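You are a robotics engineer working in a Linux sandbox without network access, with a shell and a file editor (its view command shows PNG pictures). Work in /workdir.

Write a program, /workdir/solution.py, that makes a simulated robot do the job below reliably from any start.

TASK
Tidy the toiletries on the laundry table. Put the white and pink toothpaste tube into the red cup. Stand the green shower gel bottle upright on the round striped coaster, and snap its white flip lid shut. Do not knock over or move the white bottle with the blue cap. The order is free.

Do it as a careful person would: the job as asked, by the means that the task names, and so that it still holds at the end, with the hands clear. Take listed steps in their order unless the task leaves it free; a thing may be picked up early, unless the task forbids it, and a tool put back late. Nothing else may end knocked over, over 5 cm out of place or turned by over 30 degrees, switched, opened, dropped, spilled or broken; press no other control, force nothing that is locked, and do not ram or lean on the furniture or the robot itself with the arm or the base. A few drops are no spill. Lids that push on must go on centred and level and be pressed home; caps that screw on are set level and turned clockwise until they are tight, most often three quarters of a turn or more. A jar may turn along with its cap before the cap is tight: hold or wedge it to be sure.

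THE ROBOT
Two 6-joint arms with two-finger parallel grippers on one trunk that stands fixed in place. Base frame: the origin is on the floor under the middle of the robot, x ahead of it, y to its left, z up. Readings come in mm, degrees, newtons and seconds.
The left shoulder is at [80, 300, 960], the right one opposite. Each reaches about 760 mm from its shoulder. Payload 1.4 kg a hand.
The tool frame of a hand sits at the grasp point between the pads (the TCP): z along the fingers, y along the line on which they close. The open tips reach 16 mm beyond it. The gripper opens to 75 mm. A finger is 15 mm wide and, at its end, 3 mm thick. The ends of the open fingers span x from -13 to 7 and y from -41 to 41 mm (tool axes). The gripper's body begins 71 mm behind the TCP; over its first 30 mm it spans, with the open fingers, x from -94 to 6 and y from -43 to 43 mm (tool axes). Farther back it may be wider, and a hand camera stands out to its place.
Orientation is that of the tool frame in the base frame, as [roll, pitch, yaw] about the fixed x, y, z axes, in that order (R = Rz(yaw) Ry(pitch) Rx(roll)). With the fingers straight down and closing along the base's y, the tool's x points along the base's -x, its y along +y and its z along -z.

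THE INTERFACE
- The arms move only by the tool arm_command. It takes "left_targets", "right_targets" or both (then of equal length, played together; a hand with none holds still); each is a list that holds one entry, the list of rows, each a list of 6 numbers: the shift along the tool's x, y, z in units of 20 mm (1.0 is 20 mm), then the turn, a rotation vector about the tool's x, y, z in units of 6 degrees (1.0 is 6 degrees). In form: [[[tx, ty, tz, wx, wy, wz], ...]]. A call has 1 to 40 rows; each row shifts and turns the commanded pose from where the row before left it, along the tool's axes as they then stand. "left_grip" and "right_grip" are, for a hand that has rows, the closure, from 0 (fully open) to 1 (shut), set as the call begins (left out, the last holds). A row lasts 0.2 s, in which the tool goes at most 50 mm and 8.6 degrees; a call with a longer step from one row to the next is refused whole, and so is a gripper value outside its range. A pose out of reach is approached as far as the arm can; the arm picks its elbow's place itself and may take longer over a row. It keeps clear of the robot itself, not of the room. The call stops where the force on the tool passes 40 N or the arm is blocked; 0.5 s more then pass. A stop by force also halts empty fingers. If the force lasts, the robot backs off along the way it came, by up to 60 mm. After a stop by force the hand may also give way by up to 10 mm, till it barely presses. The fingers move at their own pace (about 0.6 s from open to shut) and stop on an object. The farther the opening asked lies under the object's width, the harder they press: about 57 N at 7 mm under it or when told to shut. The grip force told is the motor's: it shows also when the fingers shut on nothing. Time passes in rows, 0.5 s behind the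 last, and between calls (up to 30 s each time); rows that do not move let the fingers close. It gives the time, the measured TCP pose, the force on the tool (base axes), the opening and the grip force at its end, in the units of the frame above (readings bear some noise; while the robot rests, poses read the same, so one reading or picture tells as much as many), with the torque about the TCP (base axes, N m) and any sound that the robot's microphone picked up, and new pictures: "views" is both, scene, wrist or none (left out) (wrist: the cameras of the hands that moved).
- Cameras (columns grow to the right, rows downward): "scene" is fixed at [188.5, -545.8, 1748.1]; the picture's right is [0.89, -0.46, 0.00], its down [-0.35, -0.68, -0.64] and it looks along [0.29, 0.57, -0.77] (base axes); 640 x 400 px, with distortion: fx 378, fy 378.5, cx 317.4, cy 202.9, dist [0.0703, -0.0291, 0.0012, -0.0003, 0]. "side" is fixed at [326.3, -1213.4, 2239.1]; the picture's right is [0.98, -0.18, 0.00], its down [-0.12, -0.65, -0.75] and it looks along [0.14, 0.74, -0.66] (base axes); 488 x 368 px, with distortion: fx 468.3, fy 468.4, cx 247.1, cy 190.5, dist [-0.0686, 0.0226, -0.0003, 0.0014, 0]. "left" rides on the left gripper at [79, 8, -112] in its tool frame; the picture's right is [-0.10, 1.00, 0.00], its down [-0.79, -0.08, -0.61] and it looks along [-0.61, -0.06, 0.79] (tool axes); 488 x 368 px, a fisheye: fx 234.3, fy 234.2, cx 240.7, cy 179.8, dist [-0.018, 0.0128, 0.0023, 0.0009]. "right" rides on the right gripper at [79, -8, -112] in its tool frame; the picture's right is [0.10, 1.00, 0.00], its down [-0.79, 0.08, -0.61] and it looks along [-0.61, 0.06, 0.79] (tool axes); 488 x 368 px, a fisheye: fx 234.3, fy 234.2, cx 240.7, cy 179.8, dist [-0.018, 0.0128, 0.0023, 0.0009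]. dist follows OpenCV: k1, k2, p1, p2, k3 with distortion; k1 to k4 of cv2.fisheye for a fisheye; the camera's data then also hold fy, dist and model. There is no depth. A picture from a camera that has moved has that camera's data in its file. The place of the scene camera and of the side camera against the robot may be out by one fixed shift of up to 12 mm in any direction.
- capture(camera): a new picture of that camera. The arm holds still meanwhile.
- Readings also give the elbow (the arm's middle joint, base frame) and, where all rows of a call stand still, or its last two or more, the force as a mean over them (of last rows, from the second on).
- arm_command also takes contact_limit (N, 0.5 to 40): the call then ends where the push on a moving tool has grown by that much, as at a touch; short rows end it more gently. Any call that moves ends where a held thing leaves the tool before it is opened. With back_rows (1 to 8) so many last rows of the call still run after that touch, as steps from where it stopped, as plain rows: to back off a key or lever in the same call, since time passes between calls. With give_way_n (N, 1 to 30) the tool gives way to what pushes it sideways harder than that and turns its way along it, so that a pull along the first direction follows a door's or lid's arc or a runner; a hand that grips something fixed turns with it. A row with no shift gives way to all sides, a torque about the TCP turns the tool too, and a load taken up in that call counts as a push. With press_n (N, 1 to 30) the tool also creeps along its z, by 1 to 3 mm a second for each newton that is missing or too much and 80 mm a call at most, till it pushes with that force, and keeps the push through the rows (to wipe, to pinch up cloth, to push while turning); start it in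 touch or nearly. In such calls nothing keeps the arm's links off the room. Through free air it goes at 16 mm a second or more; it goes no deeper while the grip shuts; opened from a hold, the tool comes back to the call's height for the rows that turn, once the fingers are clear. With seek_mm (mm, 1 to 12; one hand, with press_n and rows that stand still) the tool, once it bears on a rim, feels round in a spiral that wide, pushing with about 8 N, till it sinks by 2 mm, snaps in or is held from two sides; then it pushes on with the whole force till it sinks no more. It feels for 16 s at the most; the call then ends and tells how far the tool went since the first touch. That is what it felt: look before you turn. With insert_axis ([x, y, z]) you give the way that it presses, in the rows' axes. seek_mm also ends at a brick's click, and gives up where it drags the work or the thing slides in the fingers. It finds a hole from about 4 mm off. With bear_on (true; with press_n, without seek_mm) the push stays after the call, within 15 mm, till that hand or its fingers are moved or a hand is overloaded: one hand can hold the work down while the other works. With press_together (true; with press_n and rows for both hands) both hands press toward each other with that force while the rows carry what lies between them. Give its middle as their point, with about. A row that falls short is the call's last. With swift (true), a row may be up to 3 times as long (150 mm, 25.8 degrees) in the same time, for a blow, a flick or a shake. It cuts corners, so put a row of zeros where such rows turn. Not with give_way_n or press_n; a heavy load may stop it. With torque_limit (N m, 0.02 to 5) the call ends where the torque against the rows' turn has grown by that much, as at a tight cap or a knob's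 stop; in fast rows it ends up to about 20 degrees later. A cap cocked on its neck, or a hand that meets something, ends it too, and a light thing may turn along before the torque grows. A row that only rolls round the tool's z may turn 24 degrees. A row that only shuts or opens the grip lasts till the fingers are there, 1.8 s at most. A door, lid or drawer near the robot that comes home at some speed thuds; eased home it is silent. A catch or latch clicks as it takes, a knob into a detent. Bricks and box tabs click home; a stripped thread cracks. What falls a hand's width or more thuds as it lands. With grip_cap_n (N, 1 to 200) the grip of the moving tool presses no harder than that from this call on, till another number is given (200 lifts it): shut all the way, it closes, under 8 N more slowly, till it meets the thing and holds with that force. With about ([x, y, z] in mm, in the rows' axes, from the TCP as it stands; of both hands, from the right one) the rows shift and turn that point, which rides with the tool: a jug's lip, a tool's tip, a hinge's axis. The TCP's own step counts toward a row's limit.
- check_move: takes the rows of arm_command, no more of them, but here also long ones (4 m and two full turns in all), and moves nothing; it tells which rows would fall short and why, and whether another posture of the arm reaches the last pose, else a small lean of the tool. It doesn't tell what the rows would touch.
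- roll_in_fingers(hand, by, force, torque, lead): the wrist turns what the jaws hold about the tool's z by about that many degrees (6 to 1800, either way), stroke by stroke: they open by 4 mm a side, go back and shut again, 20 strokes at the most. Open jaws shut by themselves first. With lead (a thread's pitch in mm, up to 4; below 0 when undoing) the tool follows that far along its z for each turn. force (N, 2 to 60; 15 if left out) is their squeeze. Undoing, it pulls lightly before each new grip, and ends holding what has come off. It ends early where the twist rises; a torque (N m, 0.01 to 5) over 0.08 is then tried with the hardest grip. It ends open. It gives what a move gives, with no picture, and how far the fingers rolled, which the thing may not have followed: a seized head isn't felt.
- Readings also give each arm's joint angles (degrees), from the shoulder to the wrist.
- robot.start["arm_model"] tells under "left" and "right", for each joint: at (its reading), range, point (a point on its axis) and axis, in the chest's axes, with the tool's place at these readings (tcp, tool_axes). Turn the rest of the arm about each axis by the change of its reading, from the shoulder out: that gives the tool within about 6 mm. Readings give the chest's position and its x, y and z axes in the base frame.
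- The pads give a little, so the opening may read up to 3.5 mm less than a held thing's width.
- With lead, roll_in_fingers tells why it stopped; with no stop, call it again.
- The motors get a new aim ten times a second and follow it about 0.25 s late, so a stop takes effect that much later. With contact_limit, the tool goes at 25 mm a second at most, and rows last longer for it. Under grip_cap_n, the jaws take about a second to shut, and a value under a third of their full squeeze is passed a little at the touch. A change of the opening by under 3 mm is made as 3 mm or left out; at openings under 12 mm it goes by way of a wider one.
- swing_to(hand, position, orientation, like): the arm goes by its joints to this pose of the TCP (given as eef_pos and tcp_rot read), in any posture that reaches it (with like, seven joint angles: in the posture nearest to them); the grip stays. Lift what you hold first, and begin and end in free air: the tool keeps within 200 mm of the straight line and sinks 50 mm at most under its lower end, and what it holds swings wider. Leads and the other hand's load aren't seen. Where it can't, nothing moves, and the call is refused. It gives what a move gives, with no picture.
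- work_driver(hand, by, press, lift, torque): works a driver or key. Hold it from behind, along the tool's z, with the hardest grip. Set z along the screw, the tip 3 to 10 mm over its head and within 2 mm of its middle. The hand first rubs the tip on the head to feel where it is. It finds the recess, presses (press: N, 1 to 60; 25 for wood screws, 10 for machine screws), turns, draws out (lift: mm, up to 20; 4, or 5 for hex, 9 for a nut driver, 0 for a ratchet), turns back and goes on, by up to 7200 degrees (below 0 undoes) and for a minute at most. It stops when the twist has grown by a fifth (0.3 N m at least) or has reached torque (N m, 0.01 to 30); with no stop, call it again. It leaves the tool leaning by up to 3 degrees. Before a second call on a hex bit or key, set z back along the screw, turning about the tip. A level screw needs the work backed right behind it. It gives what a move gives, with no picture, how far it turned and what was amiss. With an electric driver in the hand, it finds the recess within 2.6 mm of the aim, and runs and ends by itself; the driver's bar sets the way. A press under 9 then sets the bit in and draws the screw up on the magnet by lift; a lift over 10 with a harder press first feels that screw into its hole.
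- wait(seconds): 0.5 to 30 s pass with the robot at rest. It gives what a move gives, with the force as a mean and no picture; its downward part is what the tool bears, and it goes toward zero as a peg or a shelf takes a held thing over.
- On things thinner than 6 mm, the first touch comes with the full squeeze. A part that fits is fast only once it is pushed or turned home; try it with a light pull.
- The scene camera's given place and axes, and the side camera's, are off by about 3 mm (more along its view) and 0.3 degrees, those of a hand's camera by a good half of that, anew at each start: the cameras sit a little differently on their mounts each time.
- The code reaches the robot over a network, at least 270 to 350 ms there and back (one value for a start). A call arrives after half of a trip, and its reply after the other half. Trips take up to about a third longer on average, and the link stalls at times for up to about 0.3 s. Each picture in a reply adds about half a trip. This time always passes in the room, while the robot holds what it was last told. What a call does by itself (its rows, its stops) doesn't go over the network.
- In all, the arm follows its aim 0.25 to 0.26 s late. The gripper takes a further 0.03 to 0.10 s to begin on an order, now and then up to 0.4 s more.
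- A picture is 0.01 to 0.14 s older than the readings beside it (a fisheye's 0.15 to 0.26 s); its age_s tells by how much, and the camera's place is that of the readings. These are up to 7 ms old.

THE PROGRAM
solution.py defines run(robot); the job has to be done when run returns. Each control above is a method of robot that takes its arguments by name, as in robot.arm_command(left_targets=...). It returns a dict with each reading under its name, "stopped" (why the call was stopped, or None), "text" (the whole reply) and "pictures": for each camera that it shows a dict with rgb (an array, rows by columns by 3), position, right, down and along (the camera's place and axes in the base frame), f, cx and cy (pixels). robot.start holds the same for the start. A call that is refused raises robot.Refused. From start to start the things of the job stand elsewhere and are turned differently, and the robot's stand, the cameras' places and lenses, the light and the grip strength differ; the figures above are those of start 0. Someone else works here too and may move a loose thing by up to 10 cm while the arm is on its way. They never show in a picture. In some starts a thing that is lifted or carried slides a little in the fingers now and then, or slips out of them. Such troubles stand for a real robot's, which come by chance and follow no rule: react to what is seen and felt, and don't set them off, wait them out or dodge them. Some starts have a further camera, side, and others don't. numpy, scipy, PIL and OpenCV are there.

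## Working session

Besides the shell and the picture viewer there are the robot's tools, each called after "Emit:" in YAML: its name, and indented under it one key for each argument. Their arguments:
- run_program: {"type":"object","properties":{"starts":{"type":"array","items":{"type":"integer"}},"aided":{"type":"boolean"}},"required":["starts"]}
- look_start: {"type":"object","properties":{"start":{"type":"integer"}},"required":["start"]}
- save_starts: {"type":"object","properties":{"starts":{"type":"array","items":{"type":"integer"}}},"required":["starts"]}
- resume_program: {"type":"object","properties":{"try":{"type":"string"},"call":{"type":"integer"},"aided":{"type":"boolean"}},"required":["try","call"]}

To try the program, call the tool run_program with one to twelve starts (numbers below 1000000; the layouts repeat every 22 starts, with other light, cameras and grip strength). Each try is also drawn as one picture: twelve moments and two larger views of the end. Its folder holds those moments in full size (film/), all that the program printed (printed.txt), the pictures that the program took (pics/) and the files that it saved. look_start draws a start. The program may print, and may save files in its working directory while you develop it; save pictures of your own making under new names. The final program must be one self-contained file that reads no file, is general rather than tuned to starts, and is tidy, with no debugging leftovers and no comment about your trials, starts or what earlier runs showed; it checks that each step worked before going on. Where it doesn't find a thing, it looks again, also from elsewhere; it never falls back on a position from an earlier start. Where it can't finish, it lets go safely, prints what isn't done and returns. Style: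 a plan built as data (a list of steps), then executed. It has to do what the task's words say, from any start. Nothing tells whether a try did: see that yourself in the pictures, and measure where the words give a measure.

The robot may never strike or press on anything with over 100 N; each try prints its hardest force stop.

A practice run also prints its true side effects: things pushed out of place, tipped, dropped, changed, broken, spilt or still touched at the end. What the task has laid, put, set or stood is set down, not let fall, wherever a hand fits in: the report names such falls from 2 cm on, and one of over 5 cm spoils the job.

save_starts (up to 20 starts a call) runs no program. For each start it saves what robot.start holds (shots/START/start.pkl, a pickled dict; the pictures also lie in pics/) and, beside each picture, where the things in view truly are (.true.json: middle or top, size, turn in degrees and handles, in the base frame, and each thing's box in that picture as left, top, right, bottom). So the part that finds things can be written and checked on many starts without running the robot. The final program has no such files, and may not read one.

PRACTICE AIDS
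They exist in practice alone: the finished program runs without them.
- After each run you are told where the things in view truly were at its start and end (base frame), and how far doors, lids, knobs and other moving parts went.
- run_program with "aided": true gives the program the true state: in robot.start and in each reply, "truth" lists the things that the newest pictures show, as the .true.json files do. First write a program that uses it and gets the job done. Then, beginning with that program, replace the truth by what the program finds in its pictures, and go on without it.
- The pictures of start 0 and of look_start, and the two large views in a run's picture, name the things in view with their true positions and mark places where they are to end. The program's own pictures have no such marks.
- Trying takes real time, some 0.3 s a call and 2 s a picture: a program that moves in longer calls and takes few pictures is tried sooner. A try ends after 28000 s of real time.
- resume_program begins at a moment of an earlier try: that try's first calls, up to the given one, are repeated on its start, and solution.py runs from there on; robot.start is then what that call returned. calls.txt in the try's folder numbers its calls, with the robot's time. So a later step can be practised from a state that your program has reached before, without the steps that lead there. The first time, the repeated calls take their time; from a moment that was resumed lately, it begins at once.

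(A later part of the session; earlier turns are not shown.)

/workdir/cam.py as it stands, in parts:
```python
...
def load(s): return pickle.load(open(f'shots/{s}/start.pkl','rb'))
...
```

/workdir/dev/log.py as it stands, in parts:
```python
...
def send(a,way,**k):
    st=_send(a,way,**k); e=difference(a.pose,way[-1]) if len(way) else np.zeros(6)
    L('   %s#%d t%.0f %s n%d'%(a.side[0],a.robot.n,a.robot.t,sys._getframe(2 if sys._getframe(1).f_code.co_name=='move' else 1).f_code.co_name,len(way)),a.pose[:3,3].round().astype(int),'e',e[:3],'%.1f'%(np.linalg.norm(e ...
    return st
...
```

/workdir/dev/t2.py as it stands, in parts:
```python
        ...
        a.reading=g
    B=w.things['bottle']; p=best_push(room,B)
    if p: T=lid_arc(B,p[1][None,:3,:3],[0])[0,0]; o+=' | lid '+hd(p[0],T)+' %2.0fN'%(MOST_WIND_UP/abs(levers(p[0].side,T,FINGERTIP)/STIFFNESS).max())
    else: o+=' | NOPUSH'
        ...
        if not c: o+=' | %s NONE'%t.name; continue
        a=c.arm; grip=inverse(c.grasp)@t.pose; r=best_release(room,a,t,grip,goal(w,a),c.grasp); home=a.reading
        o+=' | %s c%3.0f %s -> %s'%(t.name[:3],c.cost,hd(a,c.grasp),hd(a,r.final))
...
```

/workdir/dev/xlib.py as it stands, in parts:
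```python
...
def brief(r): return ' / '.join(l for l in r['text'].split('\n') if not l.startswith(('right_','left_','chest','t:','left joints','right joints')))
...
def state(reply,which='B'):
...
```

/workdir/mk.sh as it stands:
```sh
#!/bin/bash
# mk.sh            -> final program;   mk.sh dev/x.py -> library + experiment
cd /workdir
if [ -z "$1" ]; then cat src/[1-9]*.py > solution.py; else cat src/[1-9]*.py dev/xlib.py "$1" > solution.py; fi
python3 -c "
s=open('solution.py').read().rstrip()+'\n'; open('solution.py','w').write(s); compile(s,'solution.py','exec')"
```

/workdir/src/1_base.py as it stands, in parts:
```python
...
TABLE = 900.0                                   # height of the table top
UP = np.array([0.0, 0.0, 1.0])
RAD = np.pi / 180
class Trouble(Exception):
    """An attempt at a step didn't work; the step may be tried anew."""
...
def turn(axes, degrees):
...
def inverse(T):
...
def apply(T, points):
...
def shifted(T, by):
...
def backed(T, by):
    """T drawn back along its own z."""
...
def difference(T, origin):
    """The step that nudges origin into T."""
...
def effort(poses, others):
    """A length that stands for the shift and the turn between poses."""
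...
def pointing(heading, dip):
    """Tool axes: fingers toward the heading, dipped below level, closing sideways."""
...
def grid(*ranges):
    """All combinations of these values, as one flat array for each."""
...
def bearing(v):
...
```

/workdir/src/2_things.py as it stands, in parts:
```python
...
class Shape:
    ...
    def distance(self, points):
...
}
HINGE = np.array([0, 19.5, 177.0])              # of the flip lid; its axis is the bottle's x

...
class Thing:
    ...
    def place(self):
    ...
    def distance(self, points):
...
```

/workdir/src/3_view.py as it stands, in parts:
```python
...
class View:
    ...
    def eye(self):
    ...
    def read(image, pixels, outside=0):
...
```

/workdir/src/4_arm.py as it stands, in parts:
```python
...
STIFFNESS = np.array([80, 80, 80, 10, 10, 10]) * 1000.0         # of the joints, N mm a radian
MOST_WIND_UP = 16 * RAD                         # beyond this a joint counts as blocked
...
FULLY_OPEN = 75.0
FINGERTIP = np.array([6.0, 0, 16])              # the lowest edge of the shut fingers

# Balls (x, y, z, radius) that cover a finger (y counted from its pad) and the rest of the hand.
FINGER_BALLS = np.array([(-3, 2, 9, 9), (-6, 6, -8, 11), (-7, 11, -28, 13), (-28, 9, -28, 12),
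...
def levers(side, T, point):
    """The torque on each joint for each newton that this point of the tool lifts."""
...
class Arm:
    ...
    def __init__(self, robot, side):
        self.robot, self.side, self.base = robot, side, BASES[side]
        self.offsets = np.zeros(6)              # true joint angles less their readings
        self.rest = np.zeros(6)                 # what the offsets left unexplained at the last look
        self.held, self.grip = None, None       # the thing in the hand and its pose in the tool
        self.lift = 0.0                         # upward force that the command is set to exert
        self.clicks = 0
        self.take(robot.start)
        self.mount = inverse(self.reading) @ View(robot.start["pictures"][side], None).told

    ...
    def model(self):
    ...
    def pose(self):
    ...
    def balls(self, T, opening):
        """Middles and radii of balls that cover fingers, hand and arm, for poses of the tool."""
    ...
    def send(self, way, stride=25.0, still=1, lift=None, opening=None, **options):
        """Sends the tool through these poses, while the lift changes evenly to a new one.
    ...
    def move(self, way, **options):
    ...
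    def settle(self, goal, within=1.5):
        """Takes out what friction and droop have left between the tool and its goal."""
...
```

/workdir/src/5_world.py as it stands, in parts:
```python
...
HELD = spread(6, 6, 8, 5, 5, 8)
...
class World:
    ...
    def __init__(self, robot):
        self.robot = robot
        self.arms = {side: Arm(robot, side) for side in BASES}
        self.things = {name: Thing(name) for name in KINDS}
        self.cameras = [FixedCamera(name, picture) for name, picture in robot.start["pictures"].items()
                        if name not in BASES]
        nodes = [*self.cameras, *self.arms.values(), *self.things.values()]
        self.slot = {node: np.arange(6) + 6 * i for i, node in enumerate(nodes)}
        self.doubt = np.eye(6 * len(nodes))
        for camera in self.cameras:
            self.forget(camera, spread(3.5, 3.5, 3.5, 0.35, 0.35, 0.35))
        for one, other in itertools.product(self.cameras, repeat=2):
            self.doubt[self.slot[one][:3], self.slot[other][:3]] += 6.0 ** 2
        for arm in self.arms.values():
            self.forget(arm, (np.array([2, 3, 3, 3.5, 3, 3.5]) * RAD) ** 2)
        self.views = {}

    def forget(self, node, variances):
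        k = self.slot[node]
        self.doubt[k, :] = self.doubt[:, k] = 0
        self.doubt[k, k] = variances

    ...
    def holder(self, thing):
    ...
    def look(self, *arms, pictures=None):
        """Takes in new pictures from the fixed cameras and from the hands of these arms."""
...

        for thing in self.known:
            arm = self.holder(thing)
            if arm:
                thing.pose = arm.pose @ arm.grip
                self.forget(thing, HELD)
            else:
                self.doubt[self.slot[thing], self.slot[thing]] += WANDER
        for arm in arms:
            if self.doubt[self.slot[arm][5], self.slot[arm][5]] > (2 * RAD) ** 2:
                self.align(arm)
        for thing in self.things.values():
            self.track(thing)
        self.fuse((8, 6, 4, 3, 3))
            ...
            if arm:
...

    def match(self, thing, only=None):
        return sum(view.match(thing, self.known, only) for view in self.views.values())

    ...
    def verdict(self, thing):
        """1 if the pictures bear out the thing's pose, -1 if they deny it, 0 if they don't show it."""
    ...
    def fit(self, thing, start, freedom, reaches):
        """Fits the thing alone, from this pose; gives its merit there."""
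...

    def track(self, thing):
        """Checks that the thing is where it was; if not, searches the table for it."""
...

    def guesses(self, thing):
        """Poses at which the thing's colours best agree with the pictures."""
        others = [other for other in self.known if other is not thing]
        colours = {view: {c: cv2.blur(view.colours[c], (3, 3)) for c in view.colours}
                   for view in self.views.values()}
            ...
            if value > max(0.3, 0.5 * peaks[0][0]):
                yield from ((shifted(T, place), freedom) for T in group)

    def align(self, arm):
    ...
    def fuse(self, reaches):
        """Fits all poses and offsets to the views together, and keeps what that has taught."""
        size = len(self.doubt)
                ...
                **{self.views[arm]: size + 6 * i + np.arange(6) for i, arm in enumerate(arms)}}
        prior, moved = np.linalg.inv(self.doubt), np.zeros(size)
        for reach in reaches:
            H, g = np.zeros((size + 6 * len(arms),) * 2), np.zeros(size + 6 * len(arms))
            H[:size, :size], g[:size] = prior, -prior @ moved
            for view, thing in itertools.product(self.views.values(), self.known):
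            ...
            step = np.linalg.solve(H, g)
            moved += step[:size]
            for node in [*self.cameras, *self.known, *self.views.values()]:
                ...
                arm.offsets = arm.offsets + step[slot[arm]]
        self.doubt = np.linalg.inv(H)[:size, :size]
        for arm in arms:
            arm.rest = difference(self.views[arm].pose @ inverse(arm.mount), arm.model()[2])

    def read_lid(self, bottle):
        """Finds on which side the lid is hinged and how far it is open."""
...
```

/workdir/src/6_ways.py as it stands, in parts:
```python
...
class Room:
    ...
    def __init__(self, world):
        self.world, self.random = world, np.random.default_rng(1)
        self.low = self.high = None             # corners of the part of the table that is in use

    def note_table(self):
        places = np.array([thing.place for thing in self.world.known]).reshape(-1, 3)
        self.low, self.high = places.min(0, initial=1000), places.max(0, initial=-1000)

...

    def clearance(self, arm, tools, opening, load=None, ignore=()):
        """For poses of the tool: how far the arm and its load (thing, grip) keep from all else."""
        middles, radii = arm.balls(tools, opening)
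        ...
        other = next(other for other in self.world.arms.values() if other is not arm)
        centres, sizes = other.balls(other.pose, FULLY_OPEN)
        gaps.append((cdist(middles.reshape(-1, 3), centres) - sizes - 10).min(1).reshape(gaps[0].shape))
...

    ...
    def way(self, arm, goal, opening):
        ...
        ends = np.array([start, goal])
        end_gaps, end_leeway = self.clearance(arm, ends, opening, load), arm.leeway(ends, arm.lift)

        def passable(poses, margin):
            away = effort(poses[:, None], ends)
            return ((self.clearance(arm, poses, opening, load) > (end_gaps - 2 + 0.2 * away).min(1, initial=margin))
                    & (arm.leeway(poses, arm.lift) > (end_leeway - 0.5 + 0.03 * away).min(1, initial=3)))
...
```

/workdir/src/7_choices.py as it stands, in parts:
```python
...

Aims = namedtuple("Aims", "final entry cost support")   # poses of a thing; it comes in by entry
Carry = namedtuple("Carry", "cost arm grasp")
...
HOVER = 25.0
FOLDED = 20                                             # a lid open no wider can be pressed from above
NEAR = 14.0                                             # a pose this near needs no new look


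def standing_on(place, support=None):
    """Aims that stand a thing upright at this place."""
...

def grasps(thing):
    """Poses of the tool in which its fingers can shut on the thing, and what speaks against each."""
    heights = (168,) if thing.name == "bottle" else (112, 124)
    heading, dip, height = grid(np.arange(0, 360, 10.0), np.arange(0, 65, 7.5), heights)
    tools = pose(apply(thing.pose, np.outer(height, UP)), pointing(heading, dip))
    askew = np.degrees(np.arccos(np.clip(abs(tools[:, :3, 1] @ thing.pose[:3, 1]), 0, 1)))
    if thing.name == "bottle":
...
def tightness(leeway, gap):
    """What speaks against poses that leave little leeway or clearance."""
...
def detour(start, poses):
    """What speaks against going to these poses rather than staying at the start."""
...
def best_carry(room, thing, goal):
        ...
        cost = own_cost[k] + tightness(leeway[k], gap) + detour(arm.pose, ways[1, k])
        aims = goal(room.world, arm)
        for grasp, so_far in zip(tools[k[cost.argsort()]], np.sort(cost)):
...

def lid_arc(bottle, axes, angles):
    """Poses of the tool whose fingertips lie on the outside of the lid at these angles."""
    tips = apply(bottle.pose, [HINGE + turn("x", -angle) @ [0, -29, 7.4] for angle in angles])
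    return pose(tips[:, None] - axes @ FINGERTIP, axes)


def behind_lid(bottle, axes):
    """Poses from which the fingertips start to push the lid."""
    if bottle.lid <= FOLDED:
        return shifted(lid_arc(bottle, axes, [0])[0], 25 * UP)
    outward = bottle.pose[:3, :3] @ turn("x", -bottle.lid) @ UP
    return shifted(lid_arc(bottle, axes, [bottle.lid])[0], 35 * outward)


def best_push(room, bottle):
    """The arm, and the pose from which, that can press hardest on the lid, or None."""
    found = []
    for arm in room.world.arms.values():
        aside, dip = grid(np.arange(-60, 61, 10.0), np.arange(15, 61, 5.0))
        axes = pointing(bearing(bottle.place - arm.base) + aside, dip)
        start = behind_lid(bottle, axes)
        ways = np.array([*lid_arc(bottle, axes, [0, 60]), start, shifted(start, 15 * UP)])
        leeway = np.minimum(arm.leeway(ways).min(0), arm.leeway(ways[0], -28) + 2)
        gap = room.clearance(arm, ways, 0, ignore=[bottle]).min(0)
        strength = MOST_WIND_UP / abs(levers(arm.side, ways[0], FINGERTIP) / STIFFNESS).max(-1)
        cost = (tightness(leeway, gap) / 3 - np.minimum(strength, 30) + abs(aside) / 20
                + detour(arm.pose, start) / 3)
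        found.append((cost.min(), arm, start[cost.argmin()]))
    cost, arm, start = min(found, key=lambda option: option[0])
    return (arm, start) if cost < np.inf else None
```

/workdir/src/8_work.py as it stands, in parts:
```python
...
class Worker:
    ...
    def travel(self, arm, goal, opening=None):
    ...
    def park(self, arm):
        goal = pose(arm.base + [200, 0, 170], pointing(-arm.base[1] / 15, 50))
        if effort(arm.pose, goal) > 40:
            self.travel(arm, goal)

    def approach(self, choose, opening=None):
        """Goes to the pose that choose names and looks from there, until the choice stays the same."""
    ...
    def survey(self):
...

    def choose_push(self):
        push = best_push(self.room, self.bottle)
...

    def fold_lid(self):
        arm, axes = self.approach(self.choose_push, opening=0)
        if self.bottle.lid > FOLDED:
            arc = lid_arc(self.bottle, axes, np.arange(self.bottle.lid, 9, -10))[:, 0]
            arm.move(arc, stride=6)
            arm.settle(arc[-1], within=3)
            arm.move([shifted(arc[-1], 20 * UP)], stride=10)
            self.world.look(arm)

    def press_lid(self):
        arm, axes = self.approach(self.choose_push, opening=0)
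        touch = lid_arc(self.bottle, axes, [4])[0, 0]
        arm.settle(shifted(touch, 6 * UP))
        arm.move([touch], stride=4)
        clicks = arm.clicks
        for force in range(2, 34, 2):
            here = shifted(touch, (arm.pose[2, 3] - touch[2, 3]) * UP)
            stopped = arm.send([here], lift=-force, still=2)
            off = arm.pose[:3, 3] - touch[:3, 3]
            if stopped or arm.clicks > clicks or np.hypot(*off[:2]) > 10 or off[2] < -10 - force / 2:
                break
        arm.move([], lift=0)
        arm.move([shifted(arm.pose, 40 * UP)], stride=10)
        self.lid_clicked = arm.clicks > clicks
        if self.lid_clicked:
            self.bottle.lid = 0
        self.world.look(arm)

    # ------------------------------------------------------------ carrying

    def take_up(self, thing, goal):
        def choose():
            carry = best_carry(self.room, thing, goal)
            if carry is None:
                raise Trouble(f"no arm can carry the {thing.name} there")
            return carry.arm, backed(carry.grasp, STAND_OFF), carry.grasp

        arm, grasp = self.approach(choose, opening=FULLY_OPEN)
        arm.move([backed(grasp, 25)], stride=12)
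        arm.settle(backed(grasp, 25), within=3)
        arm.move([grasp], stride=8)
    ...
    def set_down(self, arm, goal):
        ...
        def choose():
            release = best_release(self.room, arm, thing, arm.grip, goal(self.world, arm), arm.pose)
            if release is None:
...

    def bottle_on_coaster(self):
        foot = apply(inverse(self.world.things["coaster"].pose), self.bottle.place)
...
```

View /workdir/viz/slip.png

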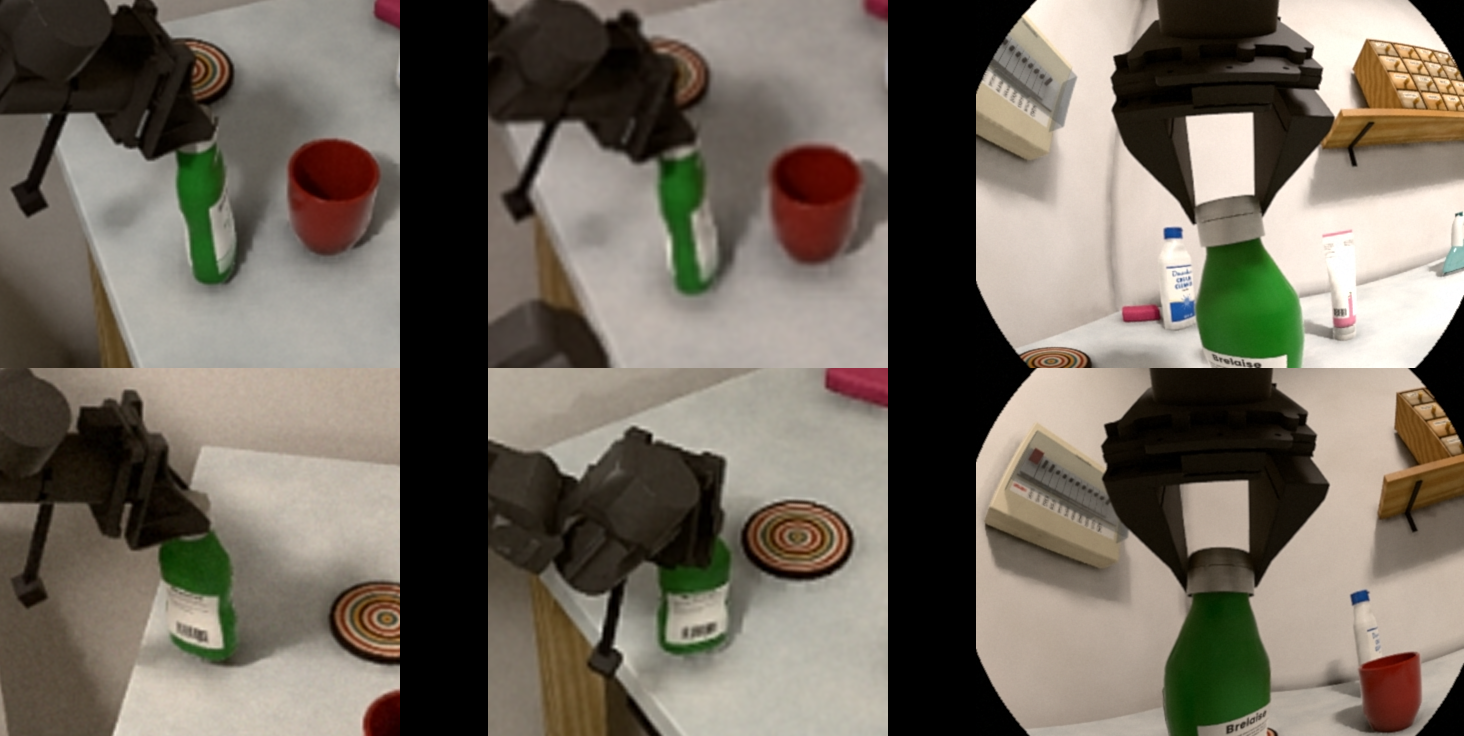

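```bash
cd /workdir
cat >> cam.py <<'E'
def looks(d):
    L=pickle.load(open(d+'/looks.pkl','rb')); fs=[f for f in sorted(glob.glob(d+'/pics/*.png')) if not f.split('/')[-1].startswith('000')]
    for l in L: l['files']={c:fs.pop(0) for c in l['pics']}
    return L
def rundir(s,run=''): return sorted(glob.glob(f'/workdir/runs/{run}*_start{s}'))[-1]
E
cp -r src src_v1
python3 - <<'E'
import re
def sub(f,a,b):
    s=open(f).read(); assert s.count(a)==1,(f,a,s.count(a)); open(f,'w').write(s.replace(a,b))

# ---- world: search in the middle of the fit
f='src/5_world.py'
s=open(f).read()
a=s.index('        for thing in self.things.values():\n            self.track(thing)'); b=s.index('    def match(self, thing, only=None):')
s=s[:a]+'''        self.fuse((8, 6, 4, 3))
        found = [self.search(thing) for thing in self.things.values()
                 if thing.pose is None or self.verdict(thing) < 0]
        self.doubt, self.moved = self.fuse((6, 4, 3, 3) if any(found) else (3,)), 0 * self.moved
        for thing in self.known:
            thing.seen = self.verdict(thing) > 0
            arm = self.holder(thing)
            if arm:
                arm.grip = inverse(arm.pose) @ thing.pose
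        if self.things["bottle"].seen and self.things["bottle"].lid != 0:
            self.read_lid(self.things["bottle"])

'''+s[b:]
a=s.index('    def track(self, thing):'); b=s.index('    def guesses(self, thing):')
s=s[:a]+'''    def search(self, thing):
        """Searches for a thing that isn't where it was thought to be; tells whether it was found."""
        before, tried = thing.pose, []
        least = -np.inf if before is None else self.merit(thing) + 10
        for start, freedom in [*self.near_guesses(thing), *self.table_guesses(thing)]:
            merit = self.fit(thing, start, freedom, (12, 8, 5, 4, 3))
            if merit > least and self.verdict(thing) > 0:
                tried.append((merit, thing.pose, freedom))
        thing.pose = before
        if tried:
            _, thing.pose, freedom = max(tried, key=lambda t: t[0])
            self.forget(thing, freedom)
        return bool(tried)

    def near_guesses(self, thing):
        """Poses into which the thing may have slid in the hand, or settled in the cup."""
        arm, cup = self.holder(thing), self.things["cup"]
        if arm:
            for slide, swing in itertools.product((0, 12, 24), (0, -12, 12)):
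                yield shifted(arm.pose @ pose(axes=turn("y", swing)) @ arm.grip, -slide * UP), HELD
        elif thing.name == "tube" and thing.pose is not None and cup.pose is not None:
            yaw = bearing(thing.pose[:3, 1]) - 90
            for toward, lean in [(0, 0), *((toward, 16) for toward in range(0, 360, 60))]:
                foot = turn("z", toward) @ [-lean / 2, 0, 5 + lean / 4]
                yield pose(cup.place + foot, turn("zyz", [yaw - toward, lean, toward])), HELD

'''+s[b:]
s=s.replace('''    def guesses(self, thing):
        """Poses at which the thing's colours best agree with the pictures."""
        others = [other for other in self.known if other is not thing]
''','''    def table_guesses(self, thing):
        """Poses on the table at which the thing's colours best agree with the pictures."""
        if self.holder(thing):
            return
''')
s=s.replace('''                yield from ((shifted(T, place), freedom) for T in group)
''','''                yield from ((self.supported(thing, shifted(T, place)), freedom) for T in group)

    def supported(self, thing, T):
        """A pose on the table, raised if the coaster is under it."""
        coaster = self.things["coaster"]
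        if thing is coaster or coaster.pose is None or coaster.distance(T[None, :3, 3])[0] > 0:
            return T
        return shifted(T, COASTER_TOP * UP)
''')
s=s.replace('''        """Fits all poses and offsets to the views together, and keeps what that has taught."""''','''        """Fits all poses and offsets to the views together; gives the doubt that is then left."""''')
s=s.replace('''        prior, moved = np.linalg.inv(self.doubt), np.zeros(size)
''','''        prior = np.linalg.inv(self.doubt)
''').replace('-prior @ moved','-prior @ self.moved').replace('            moved += step[:size]','            self.moved += step[:size]')
s=s.replace('''        self.doubt = np.linalg.inv(H)[:size, :size]
        for arm in arms:
            arm.rest = difference(self.views[arm].pose @ inverse(arm.mount), arm.model()[2])
''','''        for arm in arms:
            arm.rest = difference(self.views[arm].pose @ inverse(arm.mount), arm.model()[2])
        return np.linalg.inv(H)[:size, :size]
''')
s=s.replace('''        self.doubt = np.eye(6 * len(nodes))
''','''        self.doubt = np.eye(6 * len(nodes))
        self.moved = np.zeros(6 * len(nodes))   # how far the present look has shifted the estimates
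''').replace('''        self.doubt[k, :] = self.doubt[:, k] = 0
''','''        self.doubt[k, :] = self.doubt[:, k] = self.moved[k] = 0
''')
open(f,'w').write(s)
sub('src/2_things.py','''HINGE = np.array''','''COASTER_TOP, CUP_RIM = 8.0, 89.5
HINGE = np.array''')

# ---- arm
f='src/4_arm.py'
sub(f,'''FINGERTIP = np.array([6.0, 0, 16])              # the lowest edge of the shut fingers
''','''FINGERTIP = np.array([6.0, 0, 16])              # the lowest edge of the shut fingers
FINGER_FLANK = np.array([7.0, 0, 2])            # a point on their flat underside
''')
sub(f,'''        self.offsets = np.zeros(6) ''','''        self.home = pose(self.base + [200, 0, 170], pointing(-self.base[1] / 15, 50))
        self.offsets = np.zeros(6) ''')

# ---- ways
f='src/6_ways.py'
sub(f,'''        self.low = self.high = None             # corners of the part of the table that is in use

    def note_table(self):
        places = np.array([thing.place for thing in self.world.known]).reshape(-1, 3)
''','''        self.first_places = {}
        self.note_table()

    def note_table(self):
        """Takes the corners of the table's part in use from where the things were first seen."""
        self.first_places = {thing: thing.place for thing in self.world.known} | self.first_places
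        places = np.array([*self.first_places.values()]).reshape(-1, 3)
''')
sub(f,'''    def clearance(self, arm, tools, opening, load=None, ignore=()):
        """For poses of the tool: how far the arm and its load (thing, grip) keep from all else."""''','''    def clearance(self, arm, tools, opening, load=None, ignore=(), now=False):
        """For poses of the tool: how far the arm and its load (thing, grip) keep from all else.

        The other arm counts where it is now, or else where it will be, at home.
        """''')
sub(f,'other.balls(other.pose, FULLY_OPEN)','other.balls(other.pose if now else other.home, FULLY_OPEN)')
sub(f,'''self.clearance(arm, ends, opening, load), arm''','''self.clearance(arm, ends, opening, load, now=True), arm''')
sub(f,'''(self.clearance(arm, poses, opening, load) >''','''(self.clearance(arm, poses, opening, load, now=True) >''')

# ---- choices
f='src/7_choices.py'
s=open(f).read()
a=s.index('def standing_on('); b=s.index('def grasps(thing):')
s=s[:a]+'''def aims_at(arm, place, options):
    """Aims for a thing, turned any way, at or under this place.

    An option is (lean, shift, depth, rise, price): leaning and shifted toward the arm, to spare
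    its reach, the foot ends depth under the place and comes in from rise over it.
    """
    ahead, final, entry, cost = pose(place, turn("z", bearing(place - arm.base))), [], [], []
    for lean, shift, depth, rise, price in options:
        T = ahead @ pose([-shift, 0, 0], turn("y", -lean)) @ YAWS
        final.append(backed(T, depth))
        entry.append(backed(T, -rise))
        cost.append(np.full(len(T), float(price)))
    return Aims(*map(np.concatenate, (final, entry, cost)))


def on_coaster(room, arm):
    return aims_at(arm, room.world.things["coaster"].place + COASTER_TOP * UP,
                   [(0, 0, 0, HOVER, 0), (0, 9, 0, HOVER, 15), (4, 9, 0, HOVER, 30)])


def in_cup(room, arm):
    return aims_at(arm, room.world.things["cup"].place + CUP_RIM * UP,
                   [(0, 0, 81, 18, 0), (8, 5, 81, 20, 4), (15, 10, 80, 23, 10),
                    (22, 12, 71, 25, 22), (30, 12, 60, 28, 45)])


def free_spots(room, thing):
    """Places on the table that are well clear of the other things."""
    x, y = grid(np.arange(room.low[0], room.high[0], 35), np.arange(room.low[1], room.high[1], 35))
    spots = np.stack([x, y, TABLE + 0 * x], -1)
    gaps = [other.distance(spots + 5 * UP) for other in room.world.known if other is not thing]
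    return spots[np.min(gaps, 0) > 70]


def on_table(room, arm):
    spots = free_spots(room, arm.held)
    spots = spots[np.linalg.norm(spots - arm.held.place, axis=1).argsort()[:40]]
    aims = [aims_at(arm, spot, [(0, 0, 0, HOVER, 0), (4, 0, 0, HOVER, 20)]) for spot in spots]
    return Aims(*map(np.concatenate, zip(*aims)))


'''+s[b:]
s=s.replace('"final entry cost support")   #','"final entry cost")           #')
s=s.replace('''NEAR = 14.0 ''','''YAWS = pose(axes=[turn("z", yaw) for yaw in range(0, 360, 10)])
NEAR = 14.0 ''')
s=s.replace('aims = goal(room.world, arm)','aims = goal(room, arm)')
s=s.replace('''    heights = (168,) if thing.name == "bottle" else (112, 124)
''','''    heights, deeper = ((158,), 8) if thing.name == "bottle" else ((112, 124), 0)
''').replace('''    tools = pose(apply(thing.pose, np.outer(height, UP)), pointing(heading, dip))
''','''    tools = backed(pose(apply(thing.pose, np.outer(height, UP)), pointing(heading, dip)), -deeper)
''')
a=s.index('def lid_arc(')
s=s[:a]+'''def lid_arc(bottle, axes, angles):
    """Poses of the tool whose fingertips lie on the outside of the lid at these angles."""
    tips = apply(bottle.pose, [HINGE + turn("x", -angle) @ [0, -29, 7.4] for angle in angles])
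    return pose(tips[:, None] - axes @ FINGERTIP, axes)


def best_fold(room, bottle):
    """The best arm, and pose behind the open lid, from which to fold it down; or None."""
    found = []
    for arm in room.world.arms.values():
        aside, dip = grid(np.arange(-60, 61, 10.0), np.arange(15, 61, 5.0))
        low, high = lid_arc(bottle, pointing(bearing(bottle.place - arm.base) + aside, dip), [0, bottle.lid])
        start = shifted(high, 35 * bottle.pose[:3, :3] @ turn("x", -bottle.lid) @ UP)
        ways = np.array([low, high, start, shifted(high, 25 * UP)])
        cost = (tightness(arm.leeway(ways).min(0), room.clearance(arm, ways, 0, ignore=[bottle]).min(0))
                + abs(dip - 30) / 5 + detour(arm.pose, start))
        found.append((cost.min(), arm, start[cost.argmin()]))
    cost, arm, start = min(found, key=lambda option: option[0])
    return (arm, start) if cost < np.inf else None


def best_press(room, bottle):
    """The arm, and the pose of touch, that can press hardest on the lid's front rim; or None.

    The shut fingers lie flat on the lid. The wrist is strongest with the hand turned far aside.
    """
    found = []
    for arm in room.world.arms.values():
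        heading = bearing(bottle.place - arm.base) + np.arange(-65, 66, 2.5)
        from_hinge = -np.cos((heading - bearing(bottle.pose[:3, 1])) * RAD)
        axes = pointing(heading, 1 + 4 * from_hinge)
        touch = pose(apply(bottle.pose, LID_FRONT) - axes @ FINGER_FLANK, axes)
        ways = np.array([touch, shifted(touch, HOVER * UP)])
        leeway = np.minimum(arm.leeway(ways).min(0), arm.leeway(touch, -30) + 2)
        gap = room.clearance(arm, ways, 0, ignore=[bottle]).min(0)
        strength = MOST_WIND_UP / abs(levers(arm.side, touch, FINGER_FLANK) / STIFFNESS).max(-1)
        cost = tightness(leeway, gap) / 5 - strength + 2 * from_hinge + detour(arm.pose, ways[1]) / 5
        found.append((cost.min(), arm, touch[cost.argmin()]))
    cost, arm, touch = min(found, key=lambda option: option[0])
    return (arm, touch) if cost < np.inf else None
'''
s=s.replace('''YAWS = pose''','''LID_FRONT = np.array([0, -12, 187.5])                   # where the fingers meet the folded lid
YAWS = pose''')
open(f,'w').write(s+'\n\n')

# ---- work
f='src/8_work.py'
s=open(f).read()
s=s.replace('''        goal = pose(arm.base + [200, 0, 170], pointing(-arm.base[1] / 15, 50))
        if effort(arm.pose, goal) > 40:
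            self.travel(arm, goal)
''','''        if effort(arm.pose, arm.home) > 40:
            self.travel(arm, arm.home)
''')
a=s.index('    def choose_push(self):'); b=s.index('    # ------------------------------------------------------------ carrying')
s=s[:a]+'''    def fold_lid(self):
        def choose():
            fold = best_fold(self.room, self.bottle)
            if fold is None:
                raise Trouble("no arm reaches the lid")
            return *fold, fold[1][None, :3, :3]

        arm, axes = self.approach(choose, opening=0)
        if self.bottle.lid > FOLDED:
            arc = lid_arc(self.bottle, axes, np.arange(self.bottle.lid, 9, -10))[:, 0]
            arm.move(arc, stride=6)
            arm.settle(arc[-1], within=3)
            arm.move([shifted(arc[-1], HOVER * UP)], stride=10)
            self.world.look(arm)

    def press_lid(self):
        def choose():
            press = best_press(self.room, self.bottle)
            if press is None:
                raise Trouble("no arm reaches the lid")
            return press[0], shifted(press[1], HOVER * UP), press[1]

        arm, touch = self.approach(choose, opening=0)
        arm.settle(shifted(touch, 8 * UP))
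        arm.move([touch], stride=4)
        clicks = arm.clicks
        for force in range(2, 38, 2):
            here = shifted(touch, (arm.pose[2, 3] - touch[2, 3]) * UP)
            stopped = arm.send([here], lift=-force, still=2)
            off = arm.pose[:3, 3] - touch[:3, 3]
            if stopped or arm.clicks > clicks or np.hypot(*off[:2]) > 10 or off[2] < -12 - force * 0.6:
                break
        arm.move([touch], lift=0)
        arm.move([shifted(touch, HOVER * UP)], stride=10)
        self.lid_clicked = arm.clicks > clicks
        if self.lid_clicked:
            self.bottle.lid = 0
        self.world.look(arm)

'''+s[b:]
s=s.replace('goal(self.world, arm)','goal(self.room, arm)')
s=s.replace('''    def bottle_on_coaster(self):''','''    def recover(self):
        """After trouble: sets down what the hands hold, clears them and looks anew."""
        for arm in self.arms:
            if arm.held and arm.opening < 2:
                arm.held = None
            if arm.held:
                self.world.look(arm)
                self.set_down(arm, on_table)
            arm.send([], lift=0)
        self.survey()

    def bottle_on_coaster(self):''')
open(f,'w').write(s)
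f='src/9_plan.py'
s=open(f).read()
s=s.replace('''                return
''','''                worker.recover()
''')
open(f,'w').write(s)
sub('dev/log.py','''a.opening,a.reply[a.side+'_grasp_force'],brief(a.reply))''','''a.opening,a.reply[a.side+'_grasp_force'],state(a.reply,'BT' if a.held is None else a.held.name[0].upper()) if a.held or 'lid' in sys._getframe(1).f_code.co_name else '',brief(a.reply))''')
E
sed -i 's/p=best_push(room,B)/p=best_press(room,B); assert best_fold(room,B)/; s/T=lid_arc(B,p\[1\]\[None,:3,:3\],\[0\])\[0,0\];/T=p[1];/; s/goal(w,a)/goal(room,a)/' dev/t2.py; ./mk.sh dev/log.py; export OPENBLAS_NUM_THREADS=1; python3 dev/t2.py 0 22 | cut -c1-170; python3 dev/t1.py 0 6
```

```text
 0 park1 park1 | lid l h  65 d  4 32N | bot c 47 l h  34 d 22 -> l h  28 d 22 way 1,1 up 33 lean 0 lw54 | tub c 58 r h -46 d  7 -> r h   2 d -0 way 1,2 up115 lean 8 lw15 
 1 park1 park1 | lid l h  66 d  2 34N | bot c 42 l h  28 d 22 -> l h  22 d 22 way 1,1 up 33 lean 0 lw61 | tub c 71 r h  50 d  7 -> r h  27 d  7 way 1,3 up115 lean 0 lw22 
 2 park2 park1 | lid l h -63 d  1 26N | bot c 48 l h  19 d  7 -> l h   4 d  7 way 1,1 up 33 lean 0 lw14 | tub c 59 r h   4 d 15 -> r h  -5 d  0 way 1,2 up117 lean15 lw28 
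 3 park2 park2 | lid l h  61 d  5 29N | bot c 40 l h  35 d 22 -> l h  38 d 22 way 1,1 up 33 lean 0 lw43 | tub c 68 r h -56 d  7 -> r h -41 d  7 way 1,2 up143 lean 0 lw36 
 4 park2 park1 | lid l h  61 d -2 28N | bot c 40 l h   4 d 15 -> l h   3 d 15 way 1,1 up 33 lean 0 lw15 | tub c 89 r h  19 d 22 -> r h   3 d  1 way 1,2 up104 lean22 lw 2 
 5 park2 park1 | lid l h  64 d  4 31N | bot c 45 l h -28 d  7 -> l h -11 d  7 way 2,1 up 33 lean 0 lw33 | tub c 58 r h -40 d 15 -> r h -10 d  0 way 1,2 up108 lean15 lw16 
 6 park2 park1 | lid l h -64 d -1 27N | bot c 50 l h  11 d  0 -> l h  -9 d -0 way 1,1 up 33 lean 0 lw22 | tub c 58 r h -54 d 15 -> r h -23 d 15 way 1,2 up125 lean 0 lw24 
 7 park2 park1 | lid r h -64 d  2 31N | bot c 47 l h  57 d 15 -> l h  26 d 15 way 1,1 up 33 lean 0 lw54 | tub c 52 r h  14 d  7 -> r h  12 d -0 way 1,2 up116 lean 8 lw18 
 8 park2 park1 | lid l h  65 d  2 33N | bot c 35 l h  19 d 22 -> l h  25 d 22 way 2,1 up 33 lean 0 lw27 | tub c 55 r h  -4 d  7 -> r h  -8 d -0 way 1,2 up135 lean 8 lw20 
 9 park2 park1 | lid l h  63 d  3 33N | bot c 35 l h   2 d 22 -> l h   3 d 22 way 1,1 up 33 lean 0 lw43 | tub c 59 r h -48 d 15 -> r h  -6 d  0 way 1,2 up148 lean15 lw22 
10 park2 park1 | lid r h  65 d  4 31N | bot c 47 l h  37 d 15 -> l h   4 d 15 way 1,1 up 33 lean 0 lw20 | tub c 59 r h   7 d 15 -> r h  -5 d  0 way 1,2 up115 lean15 lw23 
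11 park2 park1 | lid l h  59 d -1 28N | bot c 41 l h  49 d 22 -> l h  28 d 22 way 1,1 up 33 lean 0 lw29 | tub c 64 l h   1 d  7 -> l h -17 d -0 way 1,3 up116 lean 8 lw22 
12 park2 park1 | lid l h  65 d -1 30N | bot c 40 l h   4 d 22 -> l h  -6 d 22 way 1,1 up 33 lean 0 lw25 | tub c 62 r h  26 d 22 -> r h   4 d  8 way 1,2 up116 lean15 lw24 
13 park2 park1 | lid l h  65 d  0 32N | bot c 37 l h  28 d 22 -> l h  23 d 22 way 1,1 up 33 lean 0 lw60 | tub c 45 r h -27 d 22 -> r h -30 d 22 way 1,2 up142 lean 0 lw21 
14 park1 park1 | lid l h  65 d  4 32N | bot c 36 l h  10 d 22 -> l h  17 d 22 way 1,1 up 33 lean 0 lw15 | tub c 52 l h -50 d 15 -> l h  -7 d 15 way 1,2 up117 lean 0 lw18 
15 park1 park1 | lid l h -64 d  2 30N | bot c 46 l h  30 d 22 -> l h  19 d 22 way 1,1 up 33 lean 0 lw65 | tub c 65 l h -33 d 15 -> l h   1 d  0 way 1,2 up107 lean15 lw16 
16 park2 park1 | lid l h -64 d  4 30N | bot c 40 l h  23 d 22 -> l h  13 d 22 way 1,1 up 33 lean 0 lw72 | tub c 64 r h  14 d 15 -> r h   1 d  7 way 1,2 up116 lean 8 lw20 
17 park2 park1 | lid r h -65 d  3 32N | bot c 45 l h  38 d 22 -> l h  28 d 22 way 1,1 up 33 lean 0 lw54 | tub c 56 r h  19 d 22 -> r h -13 d 22 way 1,2 up120 lean 0 lw42 
18 park2 park1 | lid l h -64 d  5 31N | bot c 47 l h -20 d  0 -> l h -19 d -0 way 2,1 up 33 lean 0 lw18 | tub c 54 r h  11 d  7 -> r h  -2 d  7 way 1,3 up115 lean 0 lw22 
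19 park2 park1 | lid l h  64 d  5 30N | bot c 44 l h  19 d 22 -> l h  15 d 22 way 1,1 up 33 lean 0 lw15 | tub c 68 r h   7 d 15 -> r h  -6 d  0 way 1,2 up108 lean15 lw25 
20 park2 park1 | lid l h  64 d -1 29N | bot c 43 l h  -2 d 22 -> l h  50 d 22 way 1,1 up 33 lean 0 lw31 | tub c 54 r h -55 d 15 -> r h  -7 d  7 way 1,2 up116 lean 8 lw21 
21 park2 park1 | lid l h  53 d  2 34N | bot c 34 l h  -0 d 22 -> l h  15 d 22 way 1,1 up 33 lean 0 lw70 | tub c 45 r h  -8 d 22 -> r h -28 d 22 way 1,2 up110 lean 0 lw31 
 0 2.0s | cup   1   5 0.72 | cle   4   5 0.97 | bot  -0   5 0.54 y  -2 | coa   2   7 0.58 | tub  -0   3 0.51 y  -0 lid 70
 1 1.9s | cup   5  10 0.55 | cle   7  11 0.97 | bot   5   9 0.49 y  -4 | coa   5  11 0.67 | tub   6   9 0.54 y   1 lid 70
 2 2.1s | cup  -8   5 0.52 | cle -10   4 0.53 | bot  -9   5 0.62 y  -1 | coa  -9   5 0.64 | tub  -7   5 0.55 y   0 lid 70
 3 2.2s | cup   5   0 0.46 | cle   5   0 0.97 | bot   4  -1 0.58 y  -1 | coa   5   0 0.59 | tub   5  -1 0.45 y  -0 lid 70
 4 1.7s | cup   2   5 0.51 | cle   1   6 0.91 | bot   1   5 0.54 y   0 | coa   1   6 0.57 | tub   2   5 0.45 y  -1 lid 70
 5 2.2s | cup  -0  -1 0.49 | cle   0  -1 0.97 | bot  -1  -2 0.67 y   0 | coa  -0  -0 0.69 | tub  -1  -2 0.58 y   0 lid 75
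```

```bash
cd /workdir && sed -i 's/coaster.distance(T\[None, :3, 3\])\[0\] > 0:/np.hypot(*(T[:2, 3] - coaster.place[:2])) > 45:/' src/5_world.py && ./mk.sh dev/log.py && cat > ev.sh <<'E'
#!/bin/bash
# ev.sh [RUN]: short digest of each try of a run
r=${1:-$(ls /workdir/runs | tail -1 | cut -c1-3)}
for d in $(ls -d /workdir/runs/${r}_*); do echo "== $d: click at $(grep click $d/log.txt | grep -o 'lift [-0-9.]*' | tr '\n' ' ')"; grep -E "stopped|reach" $d/log.txt | cut -c1-60,100-230; done
E
chmod +x ev.sh
```

```text
(no output)
```

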